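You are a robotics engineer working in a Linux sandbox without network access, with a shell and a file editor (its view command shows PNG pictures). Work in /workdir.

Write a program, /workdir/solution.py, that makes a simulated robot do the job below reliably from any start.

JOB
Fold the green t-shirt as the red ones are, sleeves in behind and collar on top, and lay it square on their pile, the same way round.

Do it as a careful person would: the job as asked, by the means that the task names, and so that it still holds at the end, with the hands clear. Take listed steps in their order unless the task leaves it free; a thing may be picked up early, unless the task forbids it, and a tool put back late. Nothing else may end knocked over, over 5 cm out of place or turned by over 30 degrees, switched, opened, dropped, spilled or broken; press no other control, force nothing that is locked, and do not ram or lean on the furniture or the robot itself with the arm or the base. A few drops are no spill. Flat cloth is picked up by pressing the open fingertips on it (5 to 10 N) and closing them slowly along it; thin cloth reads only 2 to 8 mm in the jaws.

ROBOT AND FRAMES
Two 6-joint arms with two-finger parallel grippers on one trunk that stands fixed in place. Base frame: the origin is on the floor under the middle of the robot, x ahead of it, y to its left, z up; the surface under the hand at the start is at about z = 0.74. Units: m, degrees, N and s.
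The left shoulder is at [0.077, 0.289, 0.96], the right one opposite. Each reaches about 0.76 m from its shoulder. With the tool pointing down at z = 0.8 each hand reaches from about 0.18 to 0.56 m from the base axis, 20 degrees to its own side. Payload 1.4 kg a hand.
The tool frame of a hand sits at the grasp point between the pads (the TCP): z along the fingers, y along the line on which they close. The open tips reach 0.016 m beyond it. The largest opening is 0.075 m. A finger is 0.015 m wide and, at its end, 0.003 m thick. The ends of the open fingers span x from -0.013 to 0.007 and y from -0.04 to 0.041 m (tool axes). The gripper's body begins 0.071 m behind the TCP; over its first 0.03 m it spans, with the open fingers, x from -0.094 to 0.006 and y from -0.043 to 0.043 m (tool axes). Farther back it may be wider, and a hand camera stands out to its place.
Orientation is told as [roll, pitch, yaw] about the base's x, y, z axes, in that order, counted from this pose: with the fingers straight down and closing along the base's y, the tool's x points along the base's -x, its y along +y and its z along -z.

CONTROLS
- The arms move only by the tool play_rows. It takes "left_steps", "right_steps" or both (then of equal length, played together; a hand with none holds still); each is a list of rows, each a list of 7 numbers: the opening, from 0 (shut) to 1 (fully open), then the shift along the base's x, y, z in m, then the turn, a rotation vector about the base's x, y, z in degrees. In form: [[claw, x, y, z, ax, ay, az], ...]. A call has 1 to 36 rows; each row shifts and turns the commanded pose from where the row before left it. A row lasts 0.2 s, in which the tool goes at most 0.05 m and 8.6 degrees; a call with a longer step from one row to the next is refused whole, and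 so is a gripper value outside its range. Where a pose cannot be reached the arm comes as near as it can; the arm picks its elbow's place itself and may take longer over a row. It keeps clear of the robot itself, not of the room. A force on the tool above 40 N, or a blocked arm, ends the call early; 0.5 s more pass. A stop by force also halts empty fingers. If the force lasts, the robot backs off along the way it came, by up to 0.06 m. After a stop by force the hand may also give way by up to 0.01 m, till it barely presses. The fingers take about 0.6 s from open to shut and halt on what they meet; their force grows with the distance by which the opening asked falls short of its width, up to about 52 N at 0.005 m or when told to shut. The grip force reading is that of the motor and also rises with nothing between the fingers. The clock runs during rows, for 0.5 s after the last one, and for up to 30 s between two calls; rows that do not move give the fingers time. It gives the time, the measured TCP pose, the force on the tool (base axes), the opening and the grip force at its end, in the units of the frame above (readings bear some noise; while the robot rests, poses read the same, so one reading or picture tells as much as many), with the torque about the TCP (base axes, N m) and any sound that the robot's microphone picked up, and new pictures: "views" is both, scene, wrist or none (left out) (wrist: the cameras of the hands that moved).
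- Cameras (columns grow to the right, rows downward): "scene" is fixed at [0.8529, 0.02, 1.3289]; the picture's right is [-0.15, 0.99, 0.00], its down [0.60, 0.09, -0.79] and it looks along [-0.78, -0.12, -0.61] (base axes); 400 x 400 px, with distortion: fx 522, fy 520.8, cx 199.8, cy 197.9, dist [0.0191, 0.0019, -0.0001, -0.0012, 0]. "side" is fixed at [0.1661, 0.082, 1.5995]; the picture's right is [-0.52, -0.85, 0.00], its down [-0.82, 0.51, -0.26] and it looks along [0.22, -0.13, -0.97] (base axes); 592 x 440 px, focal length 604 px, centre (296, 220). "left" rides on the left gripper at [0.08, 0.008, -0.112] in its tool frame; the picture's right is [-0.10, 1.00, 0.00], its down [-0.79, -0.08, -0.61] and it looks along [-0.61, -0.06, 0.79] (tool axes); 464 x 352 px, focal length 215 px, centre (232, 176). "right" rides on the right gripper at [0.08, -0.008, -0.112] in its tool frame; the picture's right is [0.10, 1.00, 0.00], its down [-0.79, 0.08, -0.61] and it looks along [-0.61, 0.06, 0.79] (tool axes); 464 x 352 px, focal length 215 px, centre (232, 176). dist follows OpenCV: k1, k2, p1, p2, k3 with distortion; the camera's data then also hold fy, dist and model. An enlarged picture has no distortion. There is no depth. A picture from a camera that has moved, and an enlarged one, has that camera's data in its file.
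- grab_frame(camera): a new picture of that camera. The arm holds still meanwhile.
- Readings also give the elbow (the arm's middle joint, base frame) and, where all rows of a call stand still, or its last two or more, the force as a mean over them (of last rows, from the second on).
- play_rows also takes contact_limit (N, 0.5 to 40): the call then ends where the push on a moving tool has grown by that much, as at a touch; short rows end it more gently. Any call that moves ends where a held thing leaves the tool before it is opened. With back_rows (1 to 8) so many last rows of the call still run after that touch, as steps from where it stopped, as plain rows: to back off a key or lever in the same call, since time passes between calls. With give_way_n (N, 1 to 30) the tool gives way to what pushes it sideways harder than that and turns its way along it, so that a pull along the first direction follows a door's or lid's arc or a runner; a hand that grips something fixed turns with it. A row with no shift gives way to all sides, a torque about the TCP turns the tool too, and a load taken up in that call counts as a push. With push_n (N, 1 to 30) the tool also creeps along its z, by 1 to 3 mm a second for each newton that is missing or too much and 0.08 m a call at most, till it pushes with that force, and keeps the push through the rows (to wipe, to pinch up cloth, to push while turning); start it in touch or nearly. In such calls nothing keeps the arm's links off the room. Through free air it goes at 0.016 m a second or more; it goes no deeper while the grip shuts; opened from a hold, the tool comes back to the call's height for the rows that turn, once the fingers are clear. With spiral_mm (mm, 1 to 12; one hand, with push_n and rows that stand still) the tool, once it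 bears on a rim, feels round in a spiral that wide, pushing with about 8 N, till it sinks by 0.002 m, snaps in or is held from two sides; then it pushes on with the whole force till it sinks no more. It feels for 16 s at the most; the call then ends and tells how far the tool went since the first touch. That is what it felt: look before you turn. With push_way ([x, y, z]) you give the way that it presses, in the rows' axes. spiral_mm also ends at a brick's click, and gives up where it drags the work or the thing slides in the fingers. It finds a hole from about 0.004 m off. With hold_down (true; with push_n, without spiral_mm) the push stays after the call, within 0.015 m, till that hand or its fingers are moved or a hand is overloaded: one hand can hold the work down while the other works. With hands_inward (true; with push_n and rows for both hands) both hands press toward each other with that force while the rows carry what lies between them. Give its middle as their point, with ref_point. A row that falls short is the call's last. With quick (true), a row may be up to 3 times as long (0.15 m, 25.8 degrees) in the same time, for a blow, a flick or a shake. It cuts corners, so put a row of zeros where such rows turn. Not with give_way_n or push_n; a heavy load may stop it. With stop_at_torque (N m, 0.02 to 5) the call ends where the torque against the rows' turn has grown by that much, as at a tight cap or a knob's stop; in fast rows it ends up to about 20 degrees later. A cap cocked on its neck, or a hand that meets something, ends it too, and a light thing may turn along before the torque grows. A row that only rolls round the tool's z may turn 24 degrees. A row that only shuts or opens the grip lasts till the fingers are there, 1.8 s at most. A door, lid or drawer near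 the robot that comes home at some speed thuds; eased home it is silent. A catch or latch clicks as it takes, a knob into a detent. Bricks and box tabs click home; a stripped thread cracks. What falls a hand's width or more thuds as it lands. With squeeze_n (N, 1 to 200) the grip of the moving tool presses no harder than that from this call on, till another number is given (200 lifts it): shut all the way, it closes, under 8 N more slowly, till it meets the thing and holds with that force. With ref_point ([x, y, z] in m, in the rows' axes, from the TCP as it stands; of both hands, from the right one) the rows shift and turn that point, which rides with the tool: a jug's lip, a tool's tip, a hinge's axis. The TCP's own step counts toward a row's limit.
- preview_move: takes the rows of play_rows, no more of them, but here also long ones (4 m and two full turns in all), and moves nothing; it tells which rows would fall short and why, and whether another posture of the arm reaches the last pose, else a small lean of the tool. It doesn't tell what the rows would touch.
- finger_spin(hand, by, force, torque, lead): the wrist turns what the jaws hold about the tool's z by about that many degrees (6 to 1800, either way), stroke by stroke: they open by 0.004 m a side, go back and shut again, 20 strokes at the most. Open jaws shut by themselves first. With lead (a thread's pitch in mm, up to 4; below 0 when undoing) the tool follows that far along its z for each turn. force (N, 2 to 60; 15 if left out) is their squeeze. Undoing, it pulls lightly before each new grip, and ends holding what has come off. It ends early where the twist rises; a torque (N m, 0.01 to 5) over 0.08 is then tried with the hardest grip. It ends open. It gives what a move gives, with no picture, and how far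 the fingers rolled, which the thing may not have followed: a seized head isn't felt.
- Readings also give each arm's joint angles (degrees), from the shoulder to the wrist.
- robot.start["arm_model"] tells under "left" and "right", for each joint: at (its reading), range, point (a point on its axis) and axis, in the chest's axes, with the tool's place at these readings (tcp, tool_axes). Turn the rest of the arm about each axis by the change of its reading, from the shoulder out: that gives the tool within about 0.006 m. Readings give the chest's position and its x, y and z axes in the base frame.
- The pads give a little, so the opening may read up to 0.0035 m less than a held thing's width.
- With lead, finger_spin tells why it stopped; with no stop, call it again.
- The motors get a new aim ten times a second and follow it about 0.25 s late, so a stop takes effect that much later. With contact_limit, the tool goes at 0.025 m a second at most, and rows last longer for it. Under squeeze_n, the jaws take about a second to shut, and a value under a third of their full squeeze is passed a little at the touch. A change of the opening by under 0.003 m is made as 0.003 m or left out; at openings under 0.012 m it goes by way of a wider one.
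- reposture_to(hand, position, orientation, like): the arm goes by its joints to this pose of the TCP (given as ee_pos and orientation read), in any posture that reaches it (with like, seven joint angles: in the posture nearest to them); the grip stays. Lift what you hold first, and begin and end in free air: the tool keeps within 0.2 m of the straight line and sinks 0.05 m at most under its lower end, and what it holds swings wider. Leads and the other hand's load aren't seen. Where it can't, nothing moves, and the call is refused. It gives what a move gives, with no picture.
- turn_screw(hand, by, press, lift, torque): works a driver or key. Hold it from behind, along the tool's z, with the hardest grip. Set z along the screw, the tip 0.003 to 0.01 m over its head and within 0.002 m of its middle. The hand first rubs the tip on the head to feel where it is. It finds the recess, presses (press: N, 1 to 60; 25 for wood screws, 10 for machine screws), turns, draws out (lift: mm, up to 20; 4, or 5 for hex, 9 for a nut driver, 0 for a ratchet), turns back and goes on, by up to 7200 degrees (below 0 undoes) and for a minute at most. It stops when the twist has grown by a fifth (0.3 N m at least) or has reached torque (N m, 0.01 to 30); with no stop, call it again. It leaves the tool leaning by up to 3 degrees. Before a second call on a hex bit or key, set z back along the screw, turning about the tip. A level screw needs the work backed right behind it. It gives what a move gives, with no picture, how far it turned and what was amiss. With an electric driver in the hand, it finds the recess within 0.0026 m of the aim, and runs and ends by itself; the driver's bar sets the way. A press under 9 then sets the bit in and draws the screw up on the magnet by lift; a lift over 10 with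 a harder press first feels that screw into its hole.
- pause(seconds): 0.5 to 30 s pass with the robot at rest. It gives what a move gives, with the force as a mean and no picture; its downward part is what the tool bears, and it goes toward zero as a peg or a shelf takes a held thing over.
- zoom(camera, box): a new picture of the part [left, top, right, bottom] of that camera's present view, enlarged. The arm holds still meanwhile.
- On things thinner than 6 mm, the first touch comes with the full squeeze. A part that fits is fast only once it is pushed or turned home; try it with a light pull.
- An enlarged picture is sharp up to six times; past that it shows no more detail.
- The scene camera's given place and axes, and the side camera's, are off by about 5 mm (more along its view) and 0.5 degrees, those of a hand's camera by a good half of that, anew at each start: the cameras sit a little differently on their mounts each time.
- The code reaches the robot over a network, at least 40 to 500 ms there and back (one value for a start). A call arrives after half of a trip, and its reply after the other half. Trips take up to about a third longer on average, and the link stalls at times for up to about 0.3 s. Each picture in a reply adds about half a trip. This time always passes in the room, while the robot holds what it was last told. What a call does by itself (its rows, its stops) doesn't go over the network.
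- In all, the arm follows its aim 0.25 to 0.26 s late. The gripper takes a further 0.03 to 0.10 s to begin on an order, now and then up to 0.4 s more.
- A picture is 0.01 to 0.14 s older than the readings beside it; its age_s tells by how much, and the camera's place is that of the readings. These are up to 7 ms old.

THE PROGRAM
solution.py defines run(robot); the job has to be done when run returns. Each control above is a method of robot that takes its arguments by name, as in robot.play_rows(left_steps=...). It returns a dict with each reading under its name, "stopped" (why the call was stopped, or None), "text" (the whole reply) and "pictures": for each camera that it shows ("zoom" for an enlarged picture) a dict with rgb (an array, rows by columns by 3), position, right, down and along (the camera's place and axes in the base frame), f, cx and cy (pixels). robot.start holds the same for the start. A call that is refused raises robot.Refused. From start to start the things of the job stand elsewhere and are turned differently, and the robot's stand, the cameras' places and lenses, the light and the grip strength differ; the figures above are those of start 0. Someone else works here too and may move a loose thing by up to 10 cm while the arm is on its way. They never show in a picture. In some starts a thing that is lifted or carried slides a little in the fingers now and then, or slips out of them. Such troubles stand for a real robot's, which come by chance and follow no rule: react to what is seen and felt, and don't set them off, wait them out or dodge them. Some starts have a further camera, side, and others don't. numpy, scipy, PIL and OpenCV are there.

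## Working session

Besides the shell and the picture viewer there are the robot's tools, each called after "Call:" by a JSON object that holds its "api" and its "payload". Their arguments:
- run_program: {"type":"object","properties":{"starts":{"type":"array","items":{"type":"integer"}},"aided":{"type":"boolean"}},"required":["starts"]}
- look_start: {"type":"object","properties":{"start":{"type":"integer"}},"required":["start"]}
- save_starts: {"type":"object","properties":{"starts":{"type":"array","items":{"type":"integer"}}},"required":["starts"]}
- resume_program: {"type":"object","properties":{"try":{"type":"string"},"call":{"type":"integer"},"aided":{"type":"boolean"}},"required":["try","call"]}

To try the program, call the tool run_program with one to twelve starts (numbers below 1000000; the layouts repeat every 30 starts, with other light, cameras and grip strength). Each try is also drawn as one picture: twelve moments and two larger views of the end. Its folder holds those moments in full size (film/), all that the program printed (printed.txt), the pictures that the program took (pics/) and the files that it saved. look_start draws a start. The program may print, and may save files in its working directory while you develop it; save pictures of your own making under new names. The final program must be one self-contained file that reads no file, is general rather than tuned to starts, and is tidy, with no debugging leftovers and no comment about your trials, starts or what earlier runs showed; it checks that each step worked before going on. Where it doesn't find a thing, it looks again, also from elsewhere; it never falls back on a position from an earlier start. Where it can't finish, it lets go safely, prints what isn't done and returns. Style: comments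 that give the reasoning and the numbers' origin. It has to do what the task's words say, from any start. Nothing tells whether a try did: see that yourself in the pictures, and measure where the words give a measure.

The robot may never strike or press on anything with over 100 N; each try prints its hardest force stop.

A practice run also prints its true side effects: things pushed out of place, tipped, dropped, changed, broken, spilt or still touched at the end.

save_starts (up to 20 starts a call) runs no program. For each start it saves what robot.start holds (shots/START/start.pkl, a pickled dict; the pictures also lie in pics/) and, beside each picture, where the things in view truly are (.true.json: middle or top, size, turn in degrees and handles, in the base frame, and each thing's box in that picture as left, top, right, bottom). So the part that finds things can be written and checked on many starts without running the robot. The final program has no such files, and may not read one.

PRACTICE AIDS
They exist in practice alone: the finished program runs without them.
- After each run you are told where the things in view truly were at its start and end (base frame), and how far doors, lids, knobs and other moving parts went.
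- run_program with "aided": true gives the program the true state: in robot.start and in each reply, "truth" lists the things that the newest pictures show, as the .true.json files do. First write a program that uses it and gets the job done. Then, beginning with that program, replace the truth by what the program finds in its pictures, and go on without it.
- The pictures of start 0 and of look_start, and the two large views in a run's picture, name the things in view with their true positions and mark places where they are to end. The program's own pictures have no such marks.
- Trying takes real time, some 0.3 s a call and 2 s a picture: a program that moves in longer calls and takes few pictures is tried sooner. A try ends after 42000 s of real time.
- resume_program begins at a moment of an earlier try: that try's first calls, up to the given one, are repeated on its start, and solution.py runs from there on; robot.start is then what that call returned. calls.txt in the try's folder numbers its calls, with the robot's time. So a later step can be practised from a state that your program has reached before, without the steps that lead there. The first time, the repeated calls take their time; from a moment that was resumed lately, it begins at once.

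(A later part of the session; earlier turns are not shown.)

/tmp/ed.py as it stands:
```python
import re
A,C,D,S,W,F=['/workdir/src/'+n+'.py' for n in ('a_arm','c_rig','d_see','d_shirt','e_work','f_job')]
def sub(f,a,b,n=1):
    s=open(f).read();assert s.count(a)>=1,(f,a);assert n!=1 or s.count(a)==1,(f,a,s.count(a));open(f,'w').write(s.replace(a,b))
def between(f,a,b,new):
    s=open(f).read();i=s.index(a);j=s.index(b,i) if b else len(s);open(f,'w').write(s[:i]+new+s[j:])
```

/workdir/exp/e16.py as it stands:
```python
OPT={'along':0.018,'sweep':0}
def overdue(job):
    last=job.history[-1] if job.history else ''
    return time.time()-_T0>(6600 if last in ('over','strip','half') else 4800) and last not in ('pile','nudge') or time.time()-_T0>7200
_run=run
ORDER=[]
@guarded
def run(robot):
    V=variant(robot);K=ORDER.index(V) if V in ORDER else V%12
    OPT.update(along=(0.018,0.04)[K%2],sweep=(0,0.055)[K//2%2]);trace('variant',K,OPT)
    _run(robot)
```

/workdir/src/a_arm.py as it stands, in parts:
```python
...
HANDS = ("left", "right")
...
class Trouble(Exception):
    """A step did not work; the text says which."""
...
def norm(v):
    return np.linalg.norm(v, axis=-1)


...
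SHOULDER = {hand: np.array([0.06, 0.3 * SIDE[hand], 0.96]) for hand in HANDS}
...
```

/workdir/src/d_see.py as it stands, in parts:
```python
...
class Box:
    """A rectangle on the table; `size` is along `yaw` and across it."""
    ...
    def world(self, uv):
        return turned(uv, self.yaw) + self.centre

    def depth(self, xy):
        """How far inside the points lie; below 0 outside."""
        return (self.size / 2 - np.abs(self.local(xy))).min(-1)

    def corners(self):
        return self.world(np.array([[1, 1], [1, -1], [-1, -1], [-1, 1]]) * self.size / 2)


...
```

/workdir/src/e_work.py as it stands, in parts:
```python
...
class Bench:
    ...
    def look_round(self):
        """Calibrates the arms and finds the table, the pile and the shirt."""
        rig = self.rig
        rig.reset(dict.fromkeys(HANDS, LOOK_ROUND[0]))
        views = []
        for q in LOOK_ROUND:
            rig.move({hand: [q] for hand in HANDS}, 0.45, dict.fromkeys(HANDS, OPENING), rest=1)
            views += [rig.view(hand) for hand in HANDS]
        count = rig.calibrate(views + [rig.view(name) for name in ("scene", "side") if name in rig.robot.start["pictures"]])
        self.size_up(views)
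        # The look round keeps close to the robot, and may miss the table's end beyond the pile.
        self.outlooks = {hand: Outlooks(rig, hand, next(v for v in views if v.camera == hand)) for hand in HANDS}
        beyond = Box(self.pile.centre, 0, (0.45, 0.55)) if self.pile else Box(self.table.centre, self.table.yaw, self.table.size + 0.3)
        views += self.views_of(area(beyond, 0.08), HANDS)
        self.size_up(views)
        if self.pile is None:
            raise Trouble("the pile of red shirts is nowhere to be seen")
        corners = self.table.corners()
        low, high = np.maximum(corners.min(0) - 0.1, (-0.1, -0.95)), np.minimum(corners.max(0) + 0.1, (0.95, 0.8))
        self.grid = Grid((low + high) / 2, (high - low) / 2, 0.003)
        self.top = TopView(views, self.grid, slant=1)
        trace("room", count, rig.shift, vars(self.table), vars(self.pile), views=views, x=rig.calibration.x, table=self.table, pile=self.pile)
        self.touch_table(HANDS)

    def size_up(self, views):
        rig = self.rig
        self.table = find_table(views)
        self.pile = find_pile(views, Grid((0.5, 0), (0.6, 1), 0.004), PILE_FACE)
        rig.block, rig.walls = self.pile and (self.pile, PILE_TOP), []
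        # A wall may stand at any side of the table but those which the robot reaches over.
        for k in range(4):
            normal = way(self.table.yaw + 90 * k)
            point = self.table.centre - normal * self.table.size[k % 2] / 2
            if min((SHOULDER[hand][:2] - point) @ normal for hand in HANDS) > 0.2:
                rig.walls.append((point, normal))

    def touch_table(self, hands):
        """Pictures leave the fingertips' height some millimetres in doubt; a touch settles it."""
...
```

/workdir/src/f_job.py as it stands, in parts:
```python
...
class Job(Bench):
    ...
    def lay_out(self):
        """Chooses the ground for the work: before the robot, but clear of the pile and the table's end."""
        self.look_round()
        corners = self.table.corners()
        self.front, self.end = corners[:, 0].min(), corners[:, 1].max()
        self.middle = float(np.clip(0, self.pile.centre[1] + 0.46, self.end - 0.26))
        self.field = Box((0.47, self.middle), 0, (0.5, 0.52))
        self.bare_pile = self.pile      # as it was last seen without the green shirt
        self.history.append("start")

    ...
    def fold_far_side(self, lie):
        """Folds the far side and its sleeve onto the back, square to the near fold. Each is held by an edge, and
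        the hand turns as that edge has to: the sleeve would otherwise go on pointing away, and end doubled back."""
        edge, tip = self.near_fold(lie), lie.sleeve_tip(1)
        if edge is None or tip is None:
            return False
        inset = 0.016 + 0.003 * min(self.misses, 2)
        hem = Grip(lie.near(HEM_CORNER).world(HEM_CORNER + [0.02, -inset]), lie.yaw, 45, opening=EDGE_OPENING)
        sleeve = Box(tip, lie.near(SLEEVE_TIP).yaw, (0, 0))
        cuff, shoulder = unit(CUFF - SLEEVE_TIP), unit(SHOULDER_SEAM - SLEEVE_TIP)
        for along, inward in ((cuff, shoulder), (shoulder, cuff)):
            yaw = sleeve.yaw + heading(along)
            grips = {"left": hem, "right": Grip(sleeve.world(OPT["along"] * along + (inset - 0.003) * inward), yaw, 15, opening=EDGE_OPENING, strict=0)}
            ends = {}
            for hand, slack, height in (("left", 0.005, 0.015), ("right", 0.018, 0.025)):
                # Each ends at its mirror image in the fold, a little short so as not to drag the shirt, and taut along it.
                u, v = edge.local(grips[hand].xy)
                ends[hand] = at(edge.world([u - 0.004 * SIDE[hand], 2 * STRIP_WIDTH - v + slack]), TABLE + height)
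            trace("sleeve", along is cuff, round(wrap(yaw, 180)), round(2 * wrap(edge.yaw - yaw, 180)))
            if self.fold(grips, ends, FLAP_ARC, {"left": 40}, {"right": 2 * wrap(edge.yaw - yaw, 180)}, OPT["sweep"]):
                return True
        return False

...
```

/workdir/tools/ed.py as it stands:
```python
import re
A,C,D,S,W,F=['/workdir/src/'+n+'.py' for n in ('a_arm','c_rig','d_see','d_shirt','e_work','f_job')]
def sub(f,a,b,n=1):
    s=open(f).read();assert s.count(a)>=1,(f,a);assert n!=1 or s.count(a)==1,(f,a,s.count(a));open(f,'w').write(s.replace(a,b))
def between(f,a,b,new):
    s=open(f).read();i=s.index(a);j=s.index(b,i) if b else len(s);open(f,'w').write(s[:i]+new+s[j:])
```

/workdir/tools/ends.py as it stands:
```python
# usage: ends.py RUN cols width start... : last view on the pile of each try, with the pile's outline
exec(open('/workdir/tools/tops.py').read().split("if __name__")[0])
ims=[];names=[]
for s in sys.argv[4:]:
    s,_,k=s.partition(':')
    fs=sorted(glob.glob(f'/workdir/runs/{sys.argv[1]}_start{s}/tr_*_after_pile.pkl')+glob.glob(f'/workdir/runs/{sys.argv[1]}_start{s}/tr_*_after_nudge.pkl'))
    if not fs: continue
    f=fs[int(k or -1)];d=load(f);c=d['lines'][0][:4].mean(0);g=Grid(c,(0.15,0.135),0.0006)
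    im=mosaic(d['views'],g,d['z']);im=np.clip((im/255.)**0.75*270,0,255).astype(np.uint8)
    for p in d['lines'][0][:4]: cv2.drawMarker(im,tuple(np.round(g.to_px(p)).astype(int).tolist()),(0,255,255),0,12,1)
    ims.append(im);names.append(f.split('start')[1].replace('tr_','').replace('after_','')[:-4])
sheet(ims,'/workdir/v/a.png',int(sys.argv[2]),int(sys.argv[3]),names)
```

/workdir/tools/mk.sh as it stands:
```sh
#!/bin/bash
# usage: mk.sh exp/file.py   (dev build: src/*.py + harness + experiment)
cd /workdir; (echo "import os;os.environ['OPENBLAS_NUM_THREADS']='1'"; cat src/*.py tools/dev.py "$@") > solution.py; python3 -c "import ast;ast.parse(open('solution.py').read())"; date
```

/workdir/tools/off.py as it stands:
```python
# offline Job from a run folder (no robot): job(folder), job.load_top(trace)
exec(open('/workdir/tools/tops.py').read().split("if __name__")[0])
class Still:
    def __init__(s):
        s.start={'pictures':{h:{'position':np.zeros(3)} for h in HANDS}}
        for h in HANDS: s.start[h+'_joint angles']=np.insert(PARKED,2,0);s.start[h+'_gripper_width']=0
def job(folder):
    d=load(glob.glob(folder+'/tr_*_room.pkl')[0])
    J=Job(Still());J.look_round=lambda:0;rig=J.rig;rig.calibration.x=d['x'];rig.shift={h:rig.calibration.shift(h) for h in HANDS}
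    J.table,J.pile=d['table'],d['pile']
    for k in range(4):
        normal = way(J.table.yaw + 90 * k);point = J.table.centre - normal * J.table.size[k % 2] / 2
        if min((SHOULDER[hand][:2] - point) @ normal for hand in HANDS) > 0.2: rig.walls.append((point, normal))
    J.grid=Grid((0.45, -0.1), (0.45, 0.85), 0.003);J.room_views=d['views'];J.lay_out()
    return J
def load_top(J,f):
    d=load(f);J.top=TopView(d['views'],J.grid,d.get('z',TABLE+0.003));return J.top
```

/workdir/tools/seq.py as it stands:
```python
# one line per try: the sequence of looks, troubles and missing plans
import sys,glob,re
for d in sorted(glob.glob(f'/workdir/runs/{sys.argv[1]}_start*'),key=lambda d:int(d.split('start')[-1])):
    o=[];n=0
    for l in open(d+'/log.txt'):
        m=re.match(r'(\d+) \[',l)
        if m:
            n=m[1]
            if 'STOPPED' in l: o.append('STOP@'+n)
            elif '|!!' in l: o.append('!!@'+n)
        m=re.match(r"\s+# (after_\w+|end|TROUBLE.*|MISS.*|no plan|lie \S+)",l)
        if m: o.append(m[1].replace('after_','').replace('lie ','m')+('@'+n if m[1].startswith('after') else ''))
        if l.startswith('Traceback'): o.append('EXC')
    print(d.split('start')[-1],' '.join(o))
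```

View /workdir/v/a.png

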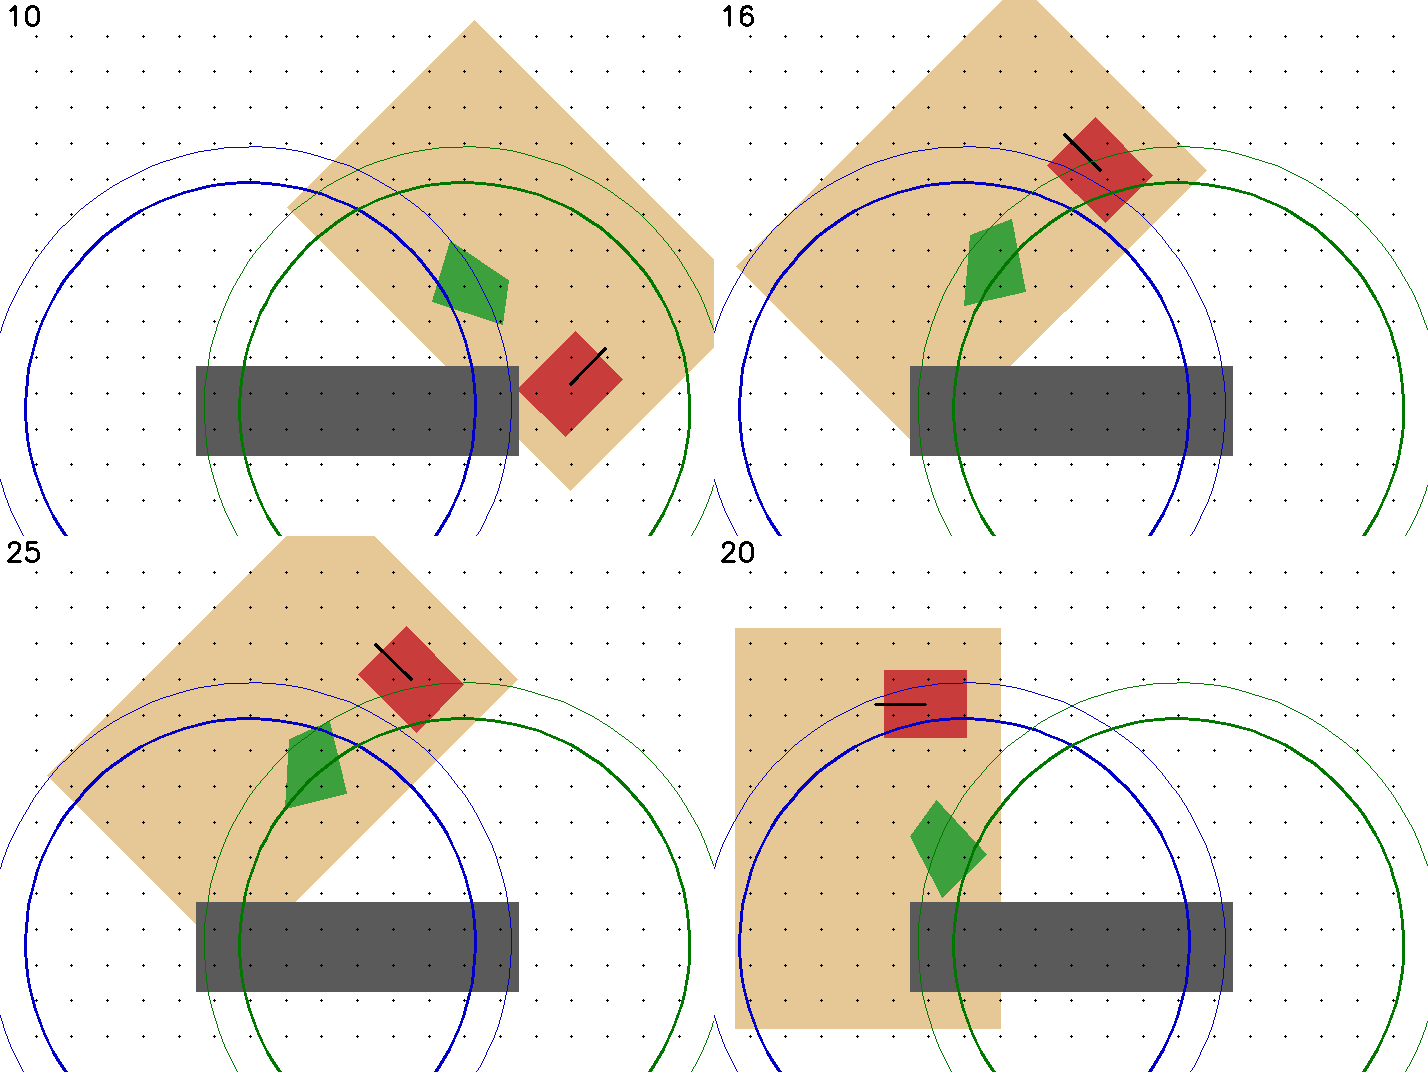

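View /workdir/v/b.png

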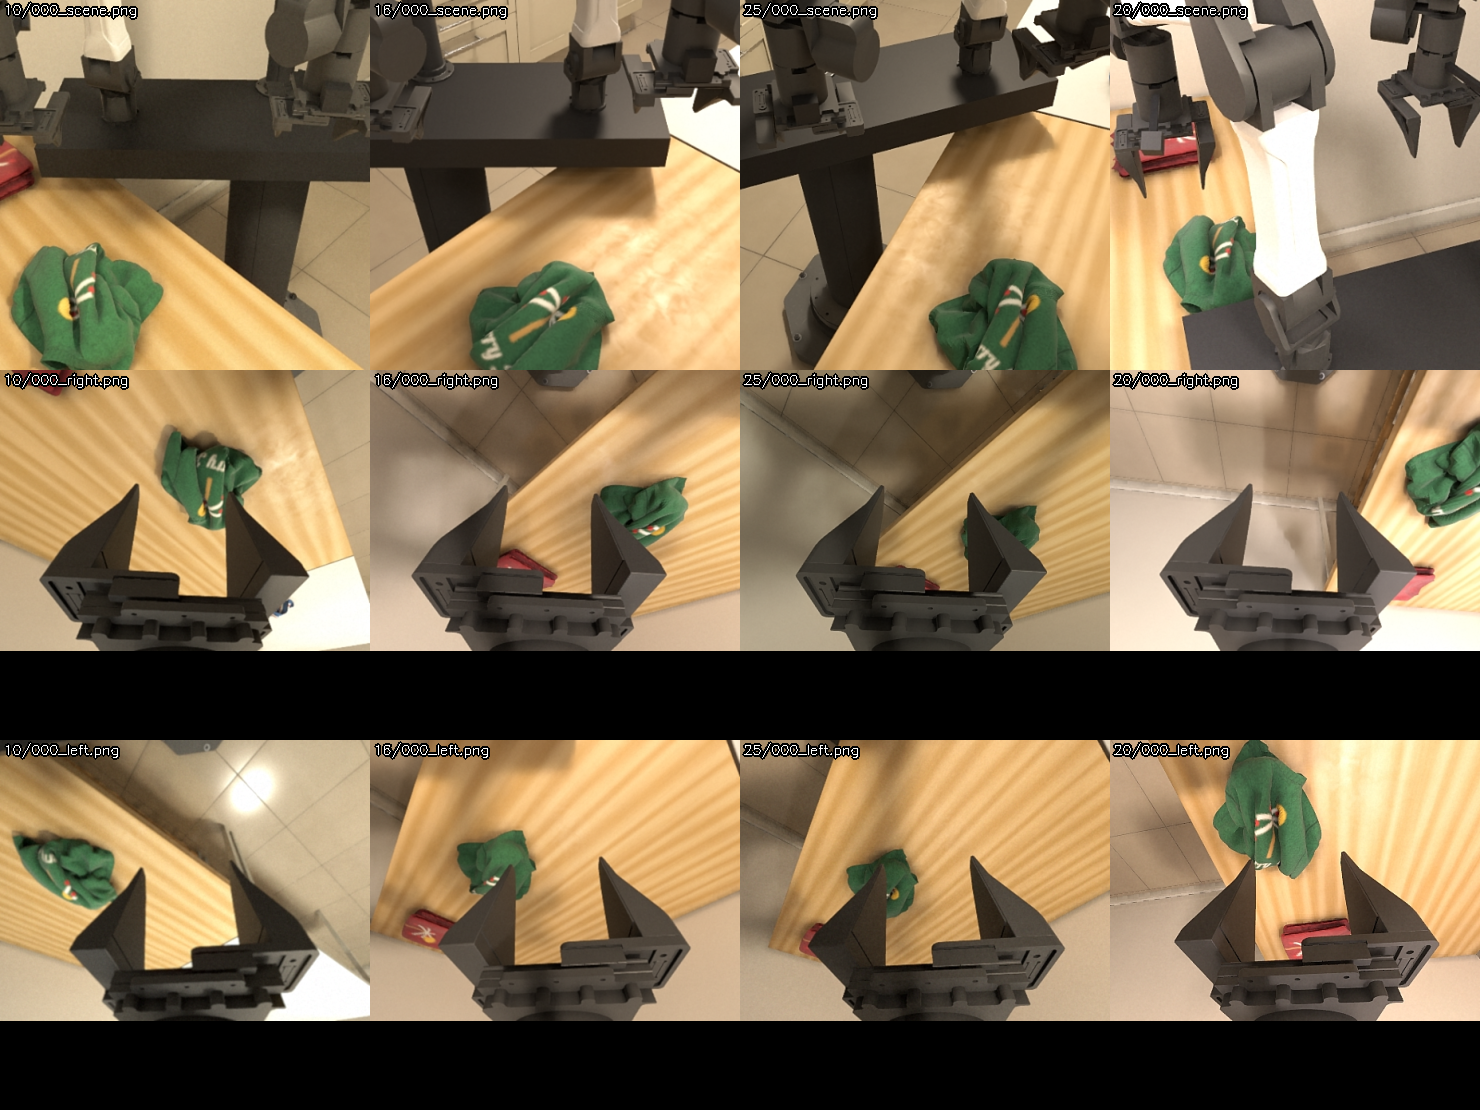

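```bash
cd /workdir; python3 - <<'E'
exec(open('/workdir/tools/ed.py').read())
sub(F,'''        self.bare_pile = self.pile      # as it was last seen without the green shirt
''','''        # The shirt will lie across, collar to the right. The left hand has to get at its far hem
        # corner and the right at its far sleeve; a hand can pinch up to 0.64 m from its shoulder.
        ground = Box((max(0.27, self.front) + 0.17, self.middle), 0, (0.3, 0.4))
        far = {"left": ground.world([0.07, 0.19]), "right": ground.world([0.14, -0.14])}
        if self.table.depth(ground.corners()).min() < 0 or any(norm(far[hand] - SHOULDER[hand][:2]) > 0.64 for hand in HANDS):
            raise Trouble("too little of the table is within both arms' reach")
        self.touch_table(HANDS)
        self.bare_pile = self.pile      # as it was last seen without the green shirt
''')
sub(W,'''        self.touch_table(HANDS)

    def size_up''','''
    def size_up''')
E
sed -i 's/J=Job(Still());J.look_round=lambda:0;/J=Job(Still());J.look_round=lambda:0;J.touch_table=lambda h:0;/' tools/off.py
tools/mk.sh exp/e16.py; for l in 10 16 25 20; do V=1 python3 tools/mock.py $l 2>&1 | tail -3; grep "# " /tmp/mock/log.txt | grep -v reset | cut -c1-250 | tail -n +2 | head -4; done
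```

```text
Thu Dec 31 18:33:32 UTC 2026
Not done: the green shirt isn't folded and on the pile. In the end, too little of the table is within both arms' reach.
time 126.40000000000008 calls 324 cpu 12.699890427
   # room 1000 {'left': array([0., 0., 0.]), 'right': array([0., 0., 0.])} {'centre': array([ 0.49 , -0.465]), 'yaw': 44, 'size': array([1.112, 0.744])} {'centre': array([ 0.136, -0.582]), 'yaw': -45.0, 'size': array([0.216, 0.188])}
   # TROUBLE too little of the table is within both arms' reach
   # room 1000 {'left': array([0., 0., 0.]), 'right': array([0., 0., 0.])} {'centre': array([ 0.49 , -0.465]), 'yaw': 44, 'size': array([1.112, 0.744])} {'centre': array([ 0.136, -0.582]), 'yaw': -45.0, 'size': array([0.216, 0.188])}
   # TROUBLE too little of the table is within both arms' reach
Not done: the green shirt isn't folded and on the pile. In the end, too little of the table is within both arms' reach.
time 128.00000000000009 calls 324 cpu 11.197225398
   # room 1000 {'left': array([0., 0., 0.]), 'right': array([0., 0., 0.])} {'centre': array([0.651, 0.253]), 'yaw': -45, 'size': array([0.984, 0.792])} {'centre': array([ 0.704, -0.08 ]), 'yaw': 45.0, 'size': array([0.23, 0.19])}
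   # TROUBLE too little of the table is within both arms' reach
   # room 1000 {'left': array([0., 0., 0.]), 'right': array([0., 0., 0.])} {'centre': array([0.651, 0.253]), 'yaw': -45, 'size': array([0.984, 0.792])} {'centre': array([ 0.704, -0.08 ]), 'yaw': 45.0, 'size': array([0.23, 0.19])}
   # TROUBLE too little of the table is within both arms' reach
Not done: the green shirt isn't folded and on the pile. In the end, too little of the table is within both arms' reach.
time 127.20000000000009 calls 324 cpu 12.174059177
   # room 1000 {'left': array([0., 0., 0.]), 'right': array([0., 0., 0.])} {'centre': array([0.688, 0.216]), 'yaw': -45, 'size': array([1.088, 0.792])} {'centre': array([ 0.777, -0.149]), 'yaw': 47.1210823059082, 'size': array([0.23 , 0.176])}
   # TROUBLE too little of the table is within both arms' reach
   # room 1000 {'left': array([0., 0., 0.]), 'right': array([0., 0., 0.])} {'centre': array([0.688, 0.216]), 'yaw': -45, 'size': array([1.088, 0.792])} {'centre': array([ 0.777, -0.149]), 'yaw': 47.1210823059082, 'size': array([0.23 , 0.176])}
   # TROUBLE too little of the table is within both arms' reach
Not done: the green shirt isn't folded and on the pile. In the end, too little of the table is within both arms' reach.
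time 124.80000000000007 calls 324 cpu 12.4678764
   # room 1000 {'left': array([0., 0., 0.]), 'right': array([0., 0., 0.])} {'centre': array([0.5  , 0.552]), 'yaw': 0, 'size': array([0.88, 0.72])} {'centre': array([0.708, 0.402]), 'yaw': 90.0, 'size': array([0.224, 0.18 ])}
   # TROUBLE too little of the table is within both arms' reach
   # room 1000 {'left': array([0., 0., 0.]), 'right': array([0., 0., 0.])} {'centre': array([0.5  , 0.552]), 'yaw': 0, 'size': array([0.88, 0.72])} {'centre': array([0.708, 0.402]), 'yaw': 90.0, 'size': array([0.224, 0.18 ])}
   # TROUBLE too little of the table is within both arms' reach
```

```bash
cd /workdir; for lv in "0 0" "2 3" "9 2" "27 1"; do set -- $lv; echo "== $lv"; V=$2 timeout 250 python3 tools/mock.py $1 2>&1 | tail -6; grep "# " /tmp/mock/log.txt | grep "TROUBLE\|no plan\|MISS\|# tow\|nudge\|fault\|END\|sleeve" | cut -c1-150 | head -9; grep -A8 Traceback /tmp/mock/log.txt; done
```

```text
== 0 0
Not done: the green shirt isn't of the pile's size.
time 662.6000000000007 calls 616 cpu 25.919646257
   # sleeve True -66 -48
   # no plan {'left': array([0.497, 0.21 ]), 'right': array([ 0.577, -0.089])}
   # sleeve False 28 124
   # tow [16, 17, 17, 18, 17, 19] 16 0.6
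   # fault isn't of the pile's size
   # nudge [ 0.087 -0.06 ] [-0.    -0.033] expect [0.005 0.007] -0.9
   # after_nudge
   # fault isn't of the pile's size
   # sleeve True -66 -48
== 2 3
time 376.00000000000034 calls 401 cpu 16.957609023
   # sleeve True -67 -47
   # tow [24, 19, 14, 12, 12, 15] 12 0.68
   # fault isn't square on the pile
   # nudge [-0.094 -0.063] [-0.029  0.012] expect [-0.02   0.022] 3.0
   # after_nudge
   # fault isn't square on the pile
   # MISS the cloth isn't where it was seen
   # after_nudge
   # fault isn't of the pile's size
== 9 2
Not done: the green shirt isn't of the pile's size.
time 654.2000000000003 calls 651 cpu 27.341319122
   # sleeve True -66 -47
   # tow [11, 11, 11, 11, 13, 14] 11 0.56
   # fault isn't of the pile's size
   # nudge [ 0.087 -0.06 ] [-0.004 -0.033] expect [0.007 0.006] -1.0
   # after_nudge
   # fault isn't of the pile's size
   # sleeve True -66 -47
   # tow [11, 11, 11, 11, 13, 14] 11 0.56
   # fault isn't of the pile's size
== 27 1
Not done: the green shirt isn't of the pile's size.
time 663.8000000000004 calls 624 cpu 25.988486568
   # sleeve True -67 -47
   # tow [6, 8, 8, 10, 12, 15] 6 0.68
   # fault isn't of the pile's size
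   # nudge [-0.088 -0.061] [-0.025 -0.   ] expect [-0.02   0.024] 4.0
   # after_nudge
   # fault isn't of the pile's size
   # MISS the cloth isn't where it was seen
   # after_nudge
   # fault isn't of the pile's size
```

```bash
cd /workdir; python3 - <<'E'
exec(open('/workdir/tools/ed.py').read())
sub(F,'''(inset - 0.003) * inward), yaw, 15, opening''','''(inset - 0.003) * inward), yaw, 30, opening''')
sub('/workdir/exp/e16.py','ORDER=[]','ORDER=[113,90,92,117,96,104,112,109,100,97,103,101]')
E
tools/mk.sh exp/e16.py; V=3 python3 tools/mock.py 0 2>&1 | tail -3;grep "# " /tmp/mock/log.txt | grep "TROUBLE\|no plan\|sleeve" | cut -c1-150 | head -3; mkdir -p old/src_024; cp src/*.py old/src_024/
```

```text
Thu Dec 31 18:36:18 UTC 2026
Not done: the green shirt isn't of the pile's size.
time 655.6000000000006 calls 616 cpu 29.307953578
   # sleeve True -66 -48
   # sleeve True -66 -48
   # sleeve True -66 -48
```

Call:
{"api": "run_program", "payload": {"starts": [113,90,92,117,96,104,112,109,100,97,103,101], "aided": true}}

```text
start 113: the program ran to its end; ended at 215 s after 216 calls; force stops 0; side effects: none; picture: runs/024_start113/film.png
truly, at the start (base frame, m): green t-shirt middle [0.468, -0.33, 0.767], its own corners (two of the hem, then the upper outer ends) [[0.46, -0.244, 0.742], [0.46, -0.286, 0.742], [0.518, -0.381, 0.741], [0.419, -0.267, 0.751]], the middle of its top edge [0.464, -0.237, 0.743], 24% lying open
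truly, at the end (base frame, m): green t-shirt middle [0.383, -0.722, 0.793], its own corners (two of the hem, then the upper outer ends) [[0.492, -0.684, 0.788], [0.498, -0.768, 0.798], [0.333, -0.76, 0.793], [0.392, -0.773, 0.797]], the middle of its top edge [0.478, -0.734, 0.787], 28% lying open; folded red t-shirt middle [0.41, -0.731, 0.771], turned -89.0 degrees; folded red t-shirt middle [0.42, -0.727, 0.75], turned -91.0 degrees

start 90: the program ran to its end; ended at 289 s after 275 calls; force stops 0; side effects: none; picture: runs/024_start90/film.png
truly, at the start (base frame, m): green t-shirt middle [0.445, 0.033, 0.767], its own corners (two of the hem, then the upper outer ends) [[0.434, 0.119, 0.742], [0.435, 0.077, 0.742], [0.497, -0.016, 0.741], [0.393, 0.094, 0.751]], the middle of its top edge [0.438, 0.127, 0.743], 24% lying open; folded red t-shirt middle [0.41, -0.431, 0.771], turned -89.0 degrees; folded red t-shirt middle [0.42, -0.427, 0.75], turned -91.0 degrees
truly, at the end (base frame, m): green t-shirt middle [0.394, -0.434, 0.794], its own corners (two of the hem, then the upper outer ends) [[0.517, -0.398, 0.787], [0.52, -0.505, 0.8], [0.345, -0.452, 0.786], [0.413, -0.484, 0.804]], the middle of its top edge [0.486, -0.44, 0.787], 30% lying open; folded red t-shirt middle [0.41, -0.431, 0.771], turned -89.0 degrees; folded red t-shirt middle [0.42, -0.427, 0.75], turned -91.0 degrees

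start 92: the program ran to its end; ended at 868 s after 764 calls; force stops 0; side effects: party tee on the floor; picture: runs/024_start92/film.png
truly, at the start (base frame, m): green t-shirt middle [0.469, -0.303, 0.767], its own corners (two of the hem, then the upper outer ends) [[0.451, -0.218, 0.742], [0.456, -0.26, 0.742], [0.525, -0.348, 0.741], [0.413, -0.246, 0.751]], the middle of its top edge [0.454, -0.211, 0.743], 24% lying open; folded red t-shirt middle [0.51, -0.731, 0.771], turned -89.0 degrees; folded red t-shirt middle [0.52, -0.727, 0.75], turned -91.0 degrees
truly, at the end (base frame, m): green t-shirt middle [0.369, -0.025, 0.013], its own corners (two of the hem, then the upper outer ends) [[0.418, -0.236, 0.002], [0.264, -0.051, 0.008], [0.236, 0.121, 0.001], [0.395, -0.077, 0.045]], the middle of its top edge [0.372, 0.129, 0.022], 39% lying open
Not done: the green shirt isn't folded and on the pile.

start 117: the program ran to its end; ended at 618 s after 421 calls; force stops 0; side effects: none; picture: runs/024_start117/film.png
truly, at the start (base frame, m): green t-shirt middle [0.492, -0.352, 0.767], its own corners (two of the hem, then the upper outer ends) [[0.497, -0.265, 0.742], [0.491, -0.307, 0.742], [0.534, -0.409, 0.741], [0.452, -0.282, 0.751]], the middle of its top edge [0.502, -0.259, 0.743], 24% lying open; folded red t-shirt middle [0.46, -0.731, 0.771], turned -89.0 degrees
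truly, at the end (base frame, m): green t-shirt middle [0.427, -0.725, 0.791], its own corners (two of the hem, then the upper outer ends) [[0.559, -0.676, 0.786], [0.549, -0.782, 0.803], [0.396, -0.744, 0.787], [0.42, -0.77, 0.797]], the middle of its top edge [0.515, -0.732, 0.787], 31% lying open

start 96: the program ran to its end; ended at 254 s after 217 calls; force stops 0; side effects: none; picture: runs/024_start96/film.png
truly, at the start (base frame, m): green t-shirt middle [0.385, -0.218, 0.767], its own corners (two of the hem, then the upper outer ends) [[0.381, -0.131, 0.742], [0.379, -0.173, 0.742], [0.432, -0.272, 0.741], [0.339, -0.152, 0.751]], the middle of its top edge [0.386, -0.124, 0.743], 24% lying open
truly, at the end (base frame, m): green t-shirt middle [0.347, -0.666, 0.792], its own corners (two of the hem, then the upper outer ends) [[0.475, -0.617, 0.793], [0.453, -0.708, 0.794], [0.338, -0.676, 0.787], [0.339, -0.711, 0.794]], the middle of its top edge [0.441, -0.665, 0.787], 29% lying open; folded red t-shirt middle [0.36, -0.681, 0.771], turned -89.0 degrees; folded red t-shirt middle [0.37, -0.677, 0.75], turned -91.0 degrees

start 104: the program ran to its end; ended at 240 s after 213 calls; force stops 0; side effects: none; picture: runs/024_start104/film.png
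truly, at the start (base frame, m): green t-shirt middle [0.501, -0.297, 0.767], its own corners (two of the hem, then the upper outer ends) [[0.523, -0.213, 0.742], [0.509, -0.253, 0.742], [0.53, -0.362, 0.741], [0.476, -0.221, 0.751]], the middle of its top edge [0.53, -0.208, 0.743], 24% lying open; folded red t-shirt middle [0.46, -0.681, 0.771], turned -89.0 degrees; folded red t-shirt middle [0.47, -0.677, 0.75], turned -91.0 degrees
truly, at the end (base frame, m): green t-shirt middle [0.436, -0.676, 0.792], its own corners (two of the hem, then the upper outer ends) [[0.573, -0.617, 0.796], [0.561, -0.713, 0.803], [0.417, -0.674, 0.786], [0.425, -0.736, 0.802]], the middle of its top edge [0.525, -0.677, 0.787], 31% lying open

start 112: the program ran to its end; ended at 270 s after 234 calls; force stops 1, the hardest at 91 N; side effects: none; picture: runs/024_start112/film.png
truly, at the start (base frame, m): green t-shirt middle [0.368, -0.036, 0.767], its own corners (two of the hem, then the upper outer ends) [[0.398, 0.045, 0.742], [0.38, 0.007, 0.742], [0.391, -0.104, 0.741], [0.351, 0.042, 0.751]], the middle of its top edge [0.405, 0.05, 0.743], 24% lying open; folded red t-shirt middle [0.36, -0.481, 0.771], turned -89.0 degrees; folded red t-shirt middle [0.37, -0.477, 0.75], turned -91.0 degrees
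truly, at the end (base frame, m): green t-shirt middle [0.332, -0.473, 0.792], its own corners (two of the hem, then the upper outer ends) [[0.459, -0.434, 0.789], [0.463, -0.542, 0.794], [0.316, -0.467, 0.786], [0.347, -0.519, 0.795]], the middle of its top edge [0.423, -0.48, 0.787], 32% lying open

start 109: the program ran to its end; ended at 279 s after 228 calls; force stops 0; side effects: none; picture: runs/024_start109/film.png
truly, at the start (base frame, m): green t-shirt middle [0.402, -0.167, 0.767], its own corners (two of the hem, then the upper outer ends) [[0.367, -0.087, 0.742], [0.38, -0.127, 0.742], [0.465, -0.2, 0.741], [0.335, -0.122, 0.751]], the middle of its top edge [0.369, -0.079, 0.743], 24% lying open; folded red t-shirt middle [0.36, -0.631, 0.771], turned -89.0 degrees; folded red t-shirt middle [0.37, -0.627, 0.75], turned -91.0 degrees
truly, at the end (base frame, m): green t-shirt middle [0.335, -0.63, 0.792], its own corners (two of the hem, then the upper outer ends) [[0.464, -0.588, 0.793], [0.456, -0.672, 0.802], [0.324, -0.603, 0.787], [0.319, -0.695, 0.795]], the middle of its top edge [0.426, -0.644, 0.79], 28% lying open; folded red t-shirt middle [0.37, -0.627, 0.75], turned -91.0 degrees

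start 100: the program ran to its end; ended at 215 s after 336 calls; force stops 0; side effects: none; picture: runs/024_start100/film.png
truly, at the start (base frame, m): green t-shirt middle [0.399, -0.321, 0.767], its own corners (two of the hem, then the upper outer ends) [[0.48, -0.29, 0.742], [0.44, -0.301, 0.742], [0.364, -0.383, 0.741], [0.447, -0.256, 0.751]], the middle of its top edge [0.488, -0.292, 0.743], 24% lying open; folded red t-shirt middle [0.126, -0.595, 0.771], turned -134.0 degrees; folded red t-shirt middle [0.136, -0.599, 0.75], turned -136.0 degrees
truly, at the end (base frame, m): green t-shirt middle [0.399, -0.321, 0.767], its own corners (two of the hem, then the upper outer ends) [[0.48, -0.29, 0.742], [0.44, -0.301, 0.742], [0.364, -0.383, 0.741], [0.447, -0.256, 0.751]], the middle of its top edge [0.488, -0.292, 0.743], 24% lying open; folded red t-shirt middle [0.126, -0.595, 0.771], turned -134.0 degrees; folded red t-shirt middle [0.136, -0.599, 0.75], turned -136.0 degrees
Not done: the green shirt isn't folded and on the pile. In the end, too little of the table is within both arms' reach.

start 97: the program ran to its end; ended at 274 s after 219 calls; force stops 0; side effects: none; picture: runs/024_start97/film.png
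truly, at the start (base frame, m): green t-shirt middle [0.397, -0.072, 0.767], its own corners (two of the hem, then the upper outer ends) [[0.41, 0.014, 0.742], [0.399, -0.027, 0.742], [0.433, -0.133, 0.741], [0.364, 0.002, 0.751]], the middle of its top edge [0.416, 0.02, 0.743], 24% lying open; folded red t-shirt middle [0.41, -0.531, 0.771], turned -89.0 degrees; folded red t-shirt middle [0.42, -0.527, 0.75], turned -91.0 degrees
truly, at the end (base frame, m): green t-shirt middle [0.391, -0.524, 0.794], its own corners (two of the hem, then the upper outer ends) [[0.519, -0.486, 0.793], [0.517, -0.571, 0.801], [0.346, -0.546, 0.786], [0.4, -0.578, 0.81]], the middle of its top edge [0.483, -0.535, 0.787], 29% lying open; folded red t-shirt middle [0.41, -0.531, 0.771], turned -89.0 degrees

start 103: the program ran to its end; ended at 222 s after 227 calls; force stops 0; side effects: none; picture: runs/024_start103/film.png
truly, at the start (base frame, m): green t-shirt middle [0.433, -0.116, 0.767], its own corners (two of the hem, then the upper outer ends) [[0.401, -0.035, 0.742], [0.413, -0.076, 0.742], [0.495, -0.151, 0.741], [0.368, -0.069, 0.751]], the middle of its top edge [0.403, -0.027, 0.743], 24% lying open; folded red t-shirt middle [0.41, -0.581, 0.771], turned -89.0 degrees; folded red t-shirt middle [0.42, -0.577, 0.75], turned -91.0 degrees
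truly, at the end (base frame, m): green t-shirt middle [0.389, -0.578, 0.792], its own corners (two of the hem, then the upper outer ends) [[0.519, -0.543, 0.789], [0.507, -0.632, 0.793], [0.396, -0.561, 0.789], [0.381, -0.64, 0.796]], the middle of its top edge [0.486, -0.578, 0.787], 30% lying open

start 101: the program ran to its end; ended at 253 s after 215 calls; force stops 0; side effects: none; picture: runs/024_start101/film.png
truly, at the start (base frame, m): green t-shirt middle [0.329, -0.13, 0.767], its own corners (two of the hem, then the upper outer ends) [[0.318, -0.044, 0.742], [0.319, -0.086, 0.742], [0.381, -0.179, 0.741], [0.277, -0.069, 0.751]], the middle of its top edge [0.322, -0.037, 0.743], 24% lying open; folded red t-shirt middle [0.36, -0.581, 0.771], turned -89.0 degrees; folded red t-shirt middle [0.37, -0.577, 0.75], turned -91.0 degrees
truly, at the end (base frame, m): green t-shirt middle [0.345, -0.575, 0.791], its own corners (two of the hem, then the upper outer ends) [[0.459, -0.551, 0.795], [0.463, -0.624, 0.798], [0.37, -0.553, 0.79], [0.347, -0.632, 0.795]], the middle of its top edge [0.444, -0.571, 0.787], 29% lying open; folded red t-shirt middle [0.36, -0.581, 0.771], turned -89.0 degrees; folded red t-shirt middle [0.37, -0.577, 0.75], turned -91.0 degrees
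```

```bash
cd /workdir; python3 tools/seq.py 024; for s in 113 90 117 96 104 112 109 97 103 101; do echo $s; grep -h "# lies\|# nudge\|# fault" runs/024_start$s/log.txt | cut -c5-150; done; python3 tools/ends.py 024 5 300 113 90 117 96 104 112 109 97 103 101
```

```text
90 start@88 m0.28 spread@115 m0.33 spread@142 m0.78 hem@157 m1.28 no plan no plan side@172 m1.29 side@186 m0.97 over@202 m0.85 strip@220 half@237 pile@251 nudge@263 nudge@275
92 start@92 m0.3 spread@120 m0.67 hem@138 m1.06 side@153 m1.18 over@171 m0.87 strip@188 half@205 pile@223 m0.41 no plan MISS the cloth isn't where it was seen pile@230 m0.4 no plan spread@261 m0.1 MISS the cloth isn't where it was seen spread@269 m0.19 MISS the fingers missed the cloth spread@284 m0.09 MISS the fingers missed the cloth spread@299 m0.1 MISS the fingers missed the cloth spread@314 m0.13 MISS the fingers missed the cloth spread@324 m0.19 MISS the fingers missed the cloth spread@339 m0.09 MISS the fingers missed the cloth spread@354 m0.09 MISS the fingers missed the cloth spread@369 m0.09 MISS the fingers missed the cloth spread@384 m0.16 MISS the fingers missed the cloth spread@394 m0.19 MISS the fingers missed the cloth spread@409 m0.09 MISS the fingers missed the cloth spread@424 m0.09 MISS the fingers missed the cloth spread@439 m0.16 MISS the fingers missed the cloth spread@454 m0.16 MISS the fingers missed the cloth spread@469 m0.09 MISS the fingers missed the cloth spread@484 m0.16 MISS the fingers missed the cloth spread@499 m0.09 MISS the fingers missed the cloth spread@514 m0.13 MISS the fingers missed the cloth spread@529 m0.1 MISS the fingers missed the cloth spread@544 m0.1 MISS the fingers missed the cloth spread@559 m0.16 MISS the fingers missed the cloth spread@569 m0.19 MISS the fingers missed the cloth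 spread@584 m0.09 MISS the fingers missed the cloth spread@599 m0.09 MISS the fingers missed the cloth spread@614 m0.16 MISS the fingers missed the cloth spread@629 m0.16 MISS the fingers missed the cloth spread@644 m0.09 MISS the fingers missed the cloth spread@659 m0.09 MISS the fingers missed the cloth spread@674 m0.13 MISS the fingers missed the cloth spread@689 m0.13 MISS the fingers missed the cloth spread@704 m0.1 MISS the fingers missed the cloth spread@719 m0.1 MISS the fingers missed the cloth spread@734 m0.13 MISS the fingers missed the cloth spread@744 m0.19 MISS the fingers missed the cloth spread@759 m0.1 MISS the fingers missed the cloth
96 start@88 m0.3 spread@114 m0.71 hem@129 m1.34 side@149 m1.07 over@165 m0.88 strip@182 half@199 pile@217
97 start@88 m0.28 spread@114 m0.66 hem@129 m1.28 side@145 m0.9 over@161 m0.89 strip@178 no plan half@195 pile@210 nudge@219
100 TROUBLE too little of the table is within both arms' reach TROUBLE too little of the table is within both arms' reach TROUBLE too little of the table is within both arms' reach TROUBLE too little of the table is within both arms' reach
101 start@88 m0.28 spread@115 m0.62 hem@130 m1.12 side@144 m1.24 over@160 m0.87 strip@177 half@194 pile@215
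103 start@88 m0.31 spread@120 m0.58 hem@141 m1.39 side@156 m1.28 over@172 m0.87 strip@189 half@206 pile@227
104 start@92 m0.3 spread@118 m0.56 hem@133 m1.08 side@148 m0.87 over@164 m0.86 strip@181 no plan half@198 pile@213
109 start@88 m0.27 spread@120 m0.75 hem@140 m1.16 side@159 m1.18 over@176 m0.89 strip@193 half@210 pile@228
112 start@88 m0.29 STOP@93 TROUBLE an arm was held up on its way spread@103 m0.21 MISS the cloth isn't where it was seen spread@111 m0.2 spread@138 m0.69 side@153 m0.95 side@168 m0.92 over@183 m0.77 strip@200 half@217 pile@234
113 start@92 m0.27 spread@119 m0.54 hem@134 m1.09 side@149 m1.07 over@164 m0.83 strip@181 half@198 pile@216
117 start@92 m0.27 spread@119 m0.44 hem@140 m1.03 side@154 m0.78 side@170 m1.18 over@186 m0.87 strip@203 no plan half@220 pile@241 m0.37 spread@268 m0.45 hem@287 m0.69 no plan no plan spread@314 m0.72 side@329 m0.91 side@345 m0.99 over@361 m0.89 strip@378 !!@391 TROUBLE an arm was held up on its way half@400 pile@421
113
 lies [-0.007  0.011] 3.5 [0.213 0.19 ] askew 0.021 out 0.002 fill 1.01 chest [-0.049 -0.02 ] creases 0.4
 fault None
90
 lies [-0.011  0.012] 5.9 [0.212 0.184] askew 0.029 out 0.008 fill 1.03 chest [-0.059 -0.01 ] creases 0.0
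 fault isn't square on the pile
 nudge [ 0.094 -0.072] [ 0.004 -0.025] expect [ 0.    -0.002] 0.1
 lies [-0.007  0.006] 2.5 [0.212 0.191] askew 0.02 out 0.006 fill 1.02 chest [-0.059 -0.006] creases 0.0
 fault None
 nudge [ 0.094 -0.075] [ 0.004 -0.012] expect [ 0.    -0.003] 0.2
 lies [ 0.004 -0.001] 2.1 [0.21  0.192] askew 0.018 out 0.007 fill 1.02 chest [-0.057 -0.008] creases 0.0
 fault None
117
 lies [-0.006  0.005] 1.3 [0.22  0.189] askew 0.013 out 0.022 fill 1.02 chest [-0.062 -0.015] creases 0.0
 fault sticks out
 lies [-0.007  0.003] 0.8 [0.222 0.199] askew 0.012 out 0.012 fill 1.0 chest [-0.064  0.003] creases 0.1
 fault None
96
 lies [0.004 0.012] -1.0 [0.209 0.196] askew 0.017 out 0.007 fill 1.01 chest [-0.047 -0.007] creases 0.0
 fault None
104
 lies [0.001 0.003] 3.2 [0.223 0.2  ] askew 0.014 out 0.007 fill 0.98 chest [-0.066 -0.018] creases 0.0
 fault None
112
 lies [-0.002  0.007] 1.4 [0.221 0.2  ] askew 0.015 out 0.012 fill 1.02 chest [-0.068  0.002] creases 0.4
 fault None
109
 lies [-0.003 -0.002] 0.4 [0.216 0.191] askew 0.01 out 0.006 fill 1.0 chest [-0.058 -0.012] creases 0.3
 fault None
97
 lies [-0.001  0.015] 4.9 [0.216 0.183] askew 0.028 out 0.012 fill 1.02 chest [-0.062 -0.018] creases 0.0
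 fault isn't square on the pile
 nudge [ 0.096 -0.072] [-0.    -0.016] expect [0.004 0.007] 0.4
 lies [0.004 0.011] 1.8 [0.213 0.184] askew 0.017 out 0.009 fill 1.02 chest [-0.058 -0.018] creases 0.0
 fault None
103
 lies [-0.001  0.002] -0.7 [0.213 0.203] askew 0.011 out 0.005 fill 0.99 chest [-0.051  0.002] creases 1.1
 fault None
101
 lies [0.003 0.004] 1.2 [0.21  0.194] askew 0.014 out 0.01 fill 1.02 chest [-0.051 -0.005] creases 0.0
 fault None
```

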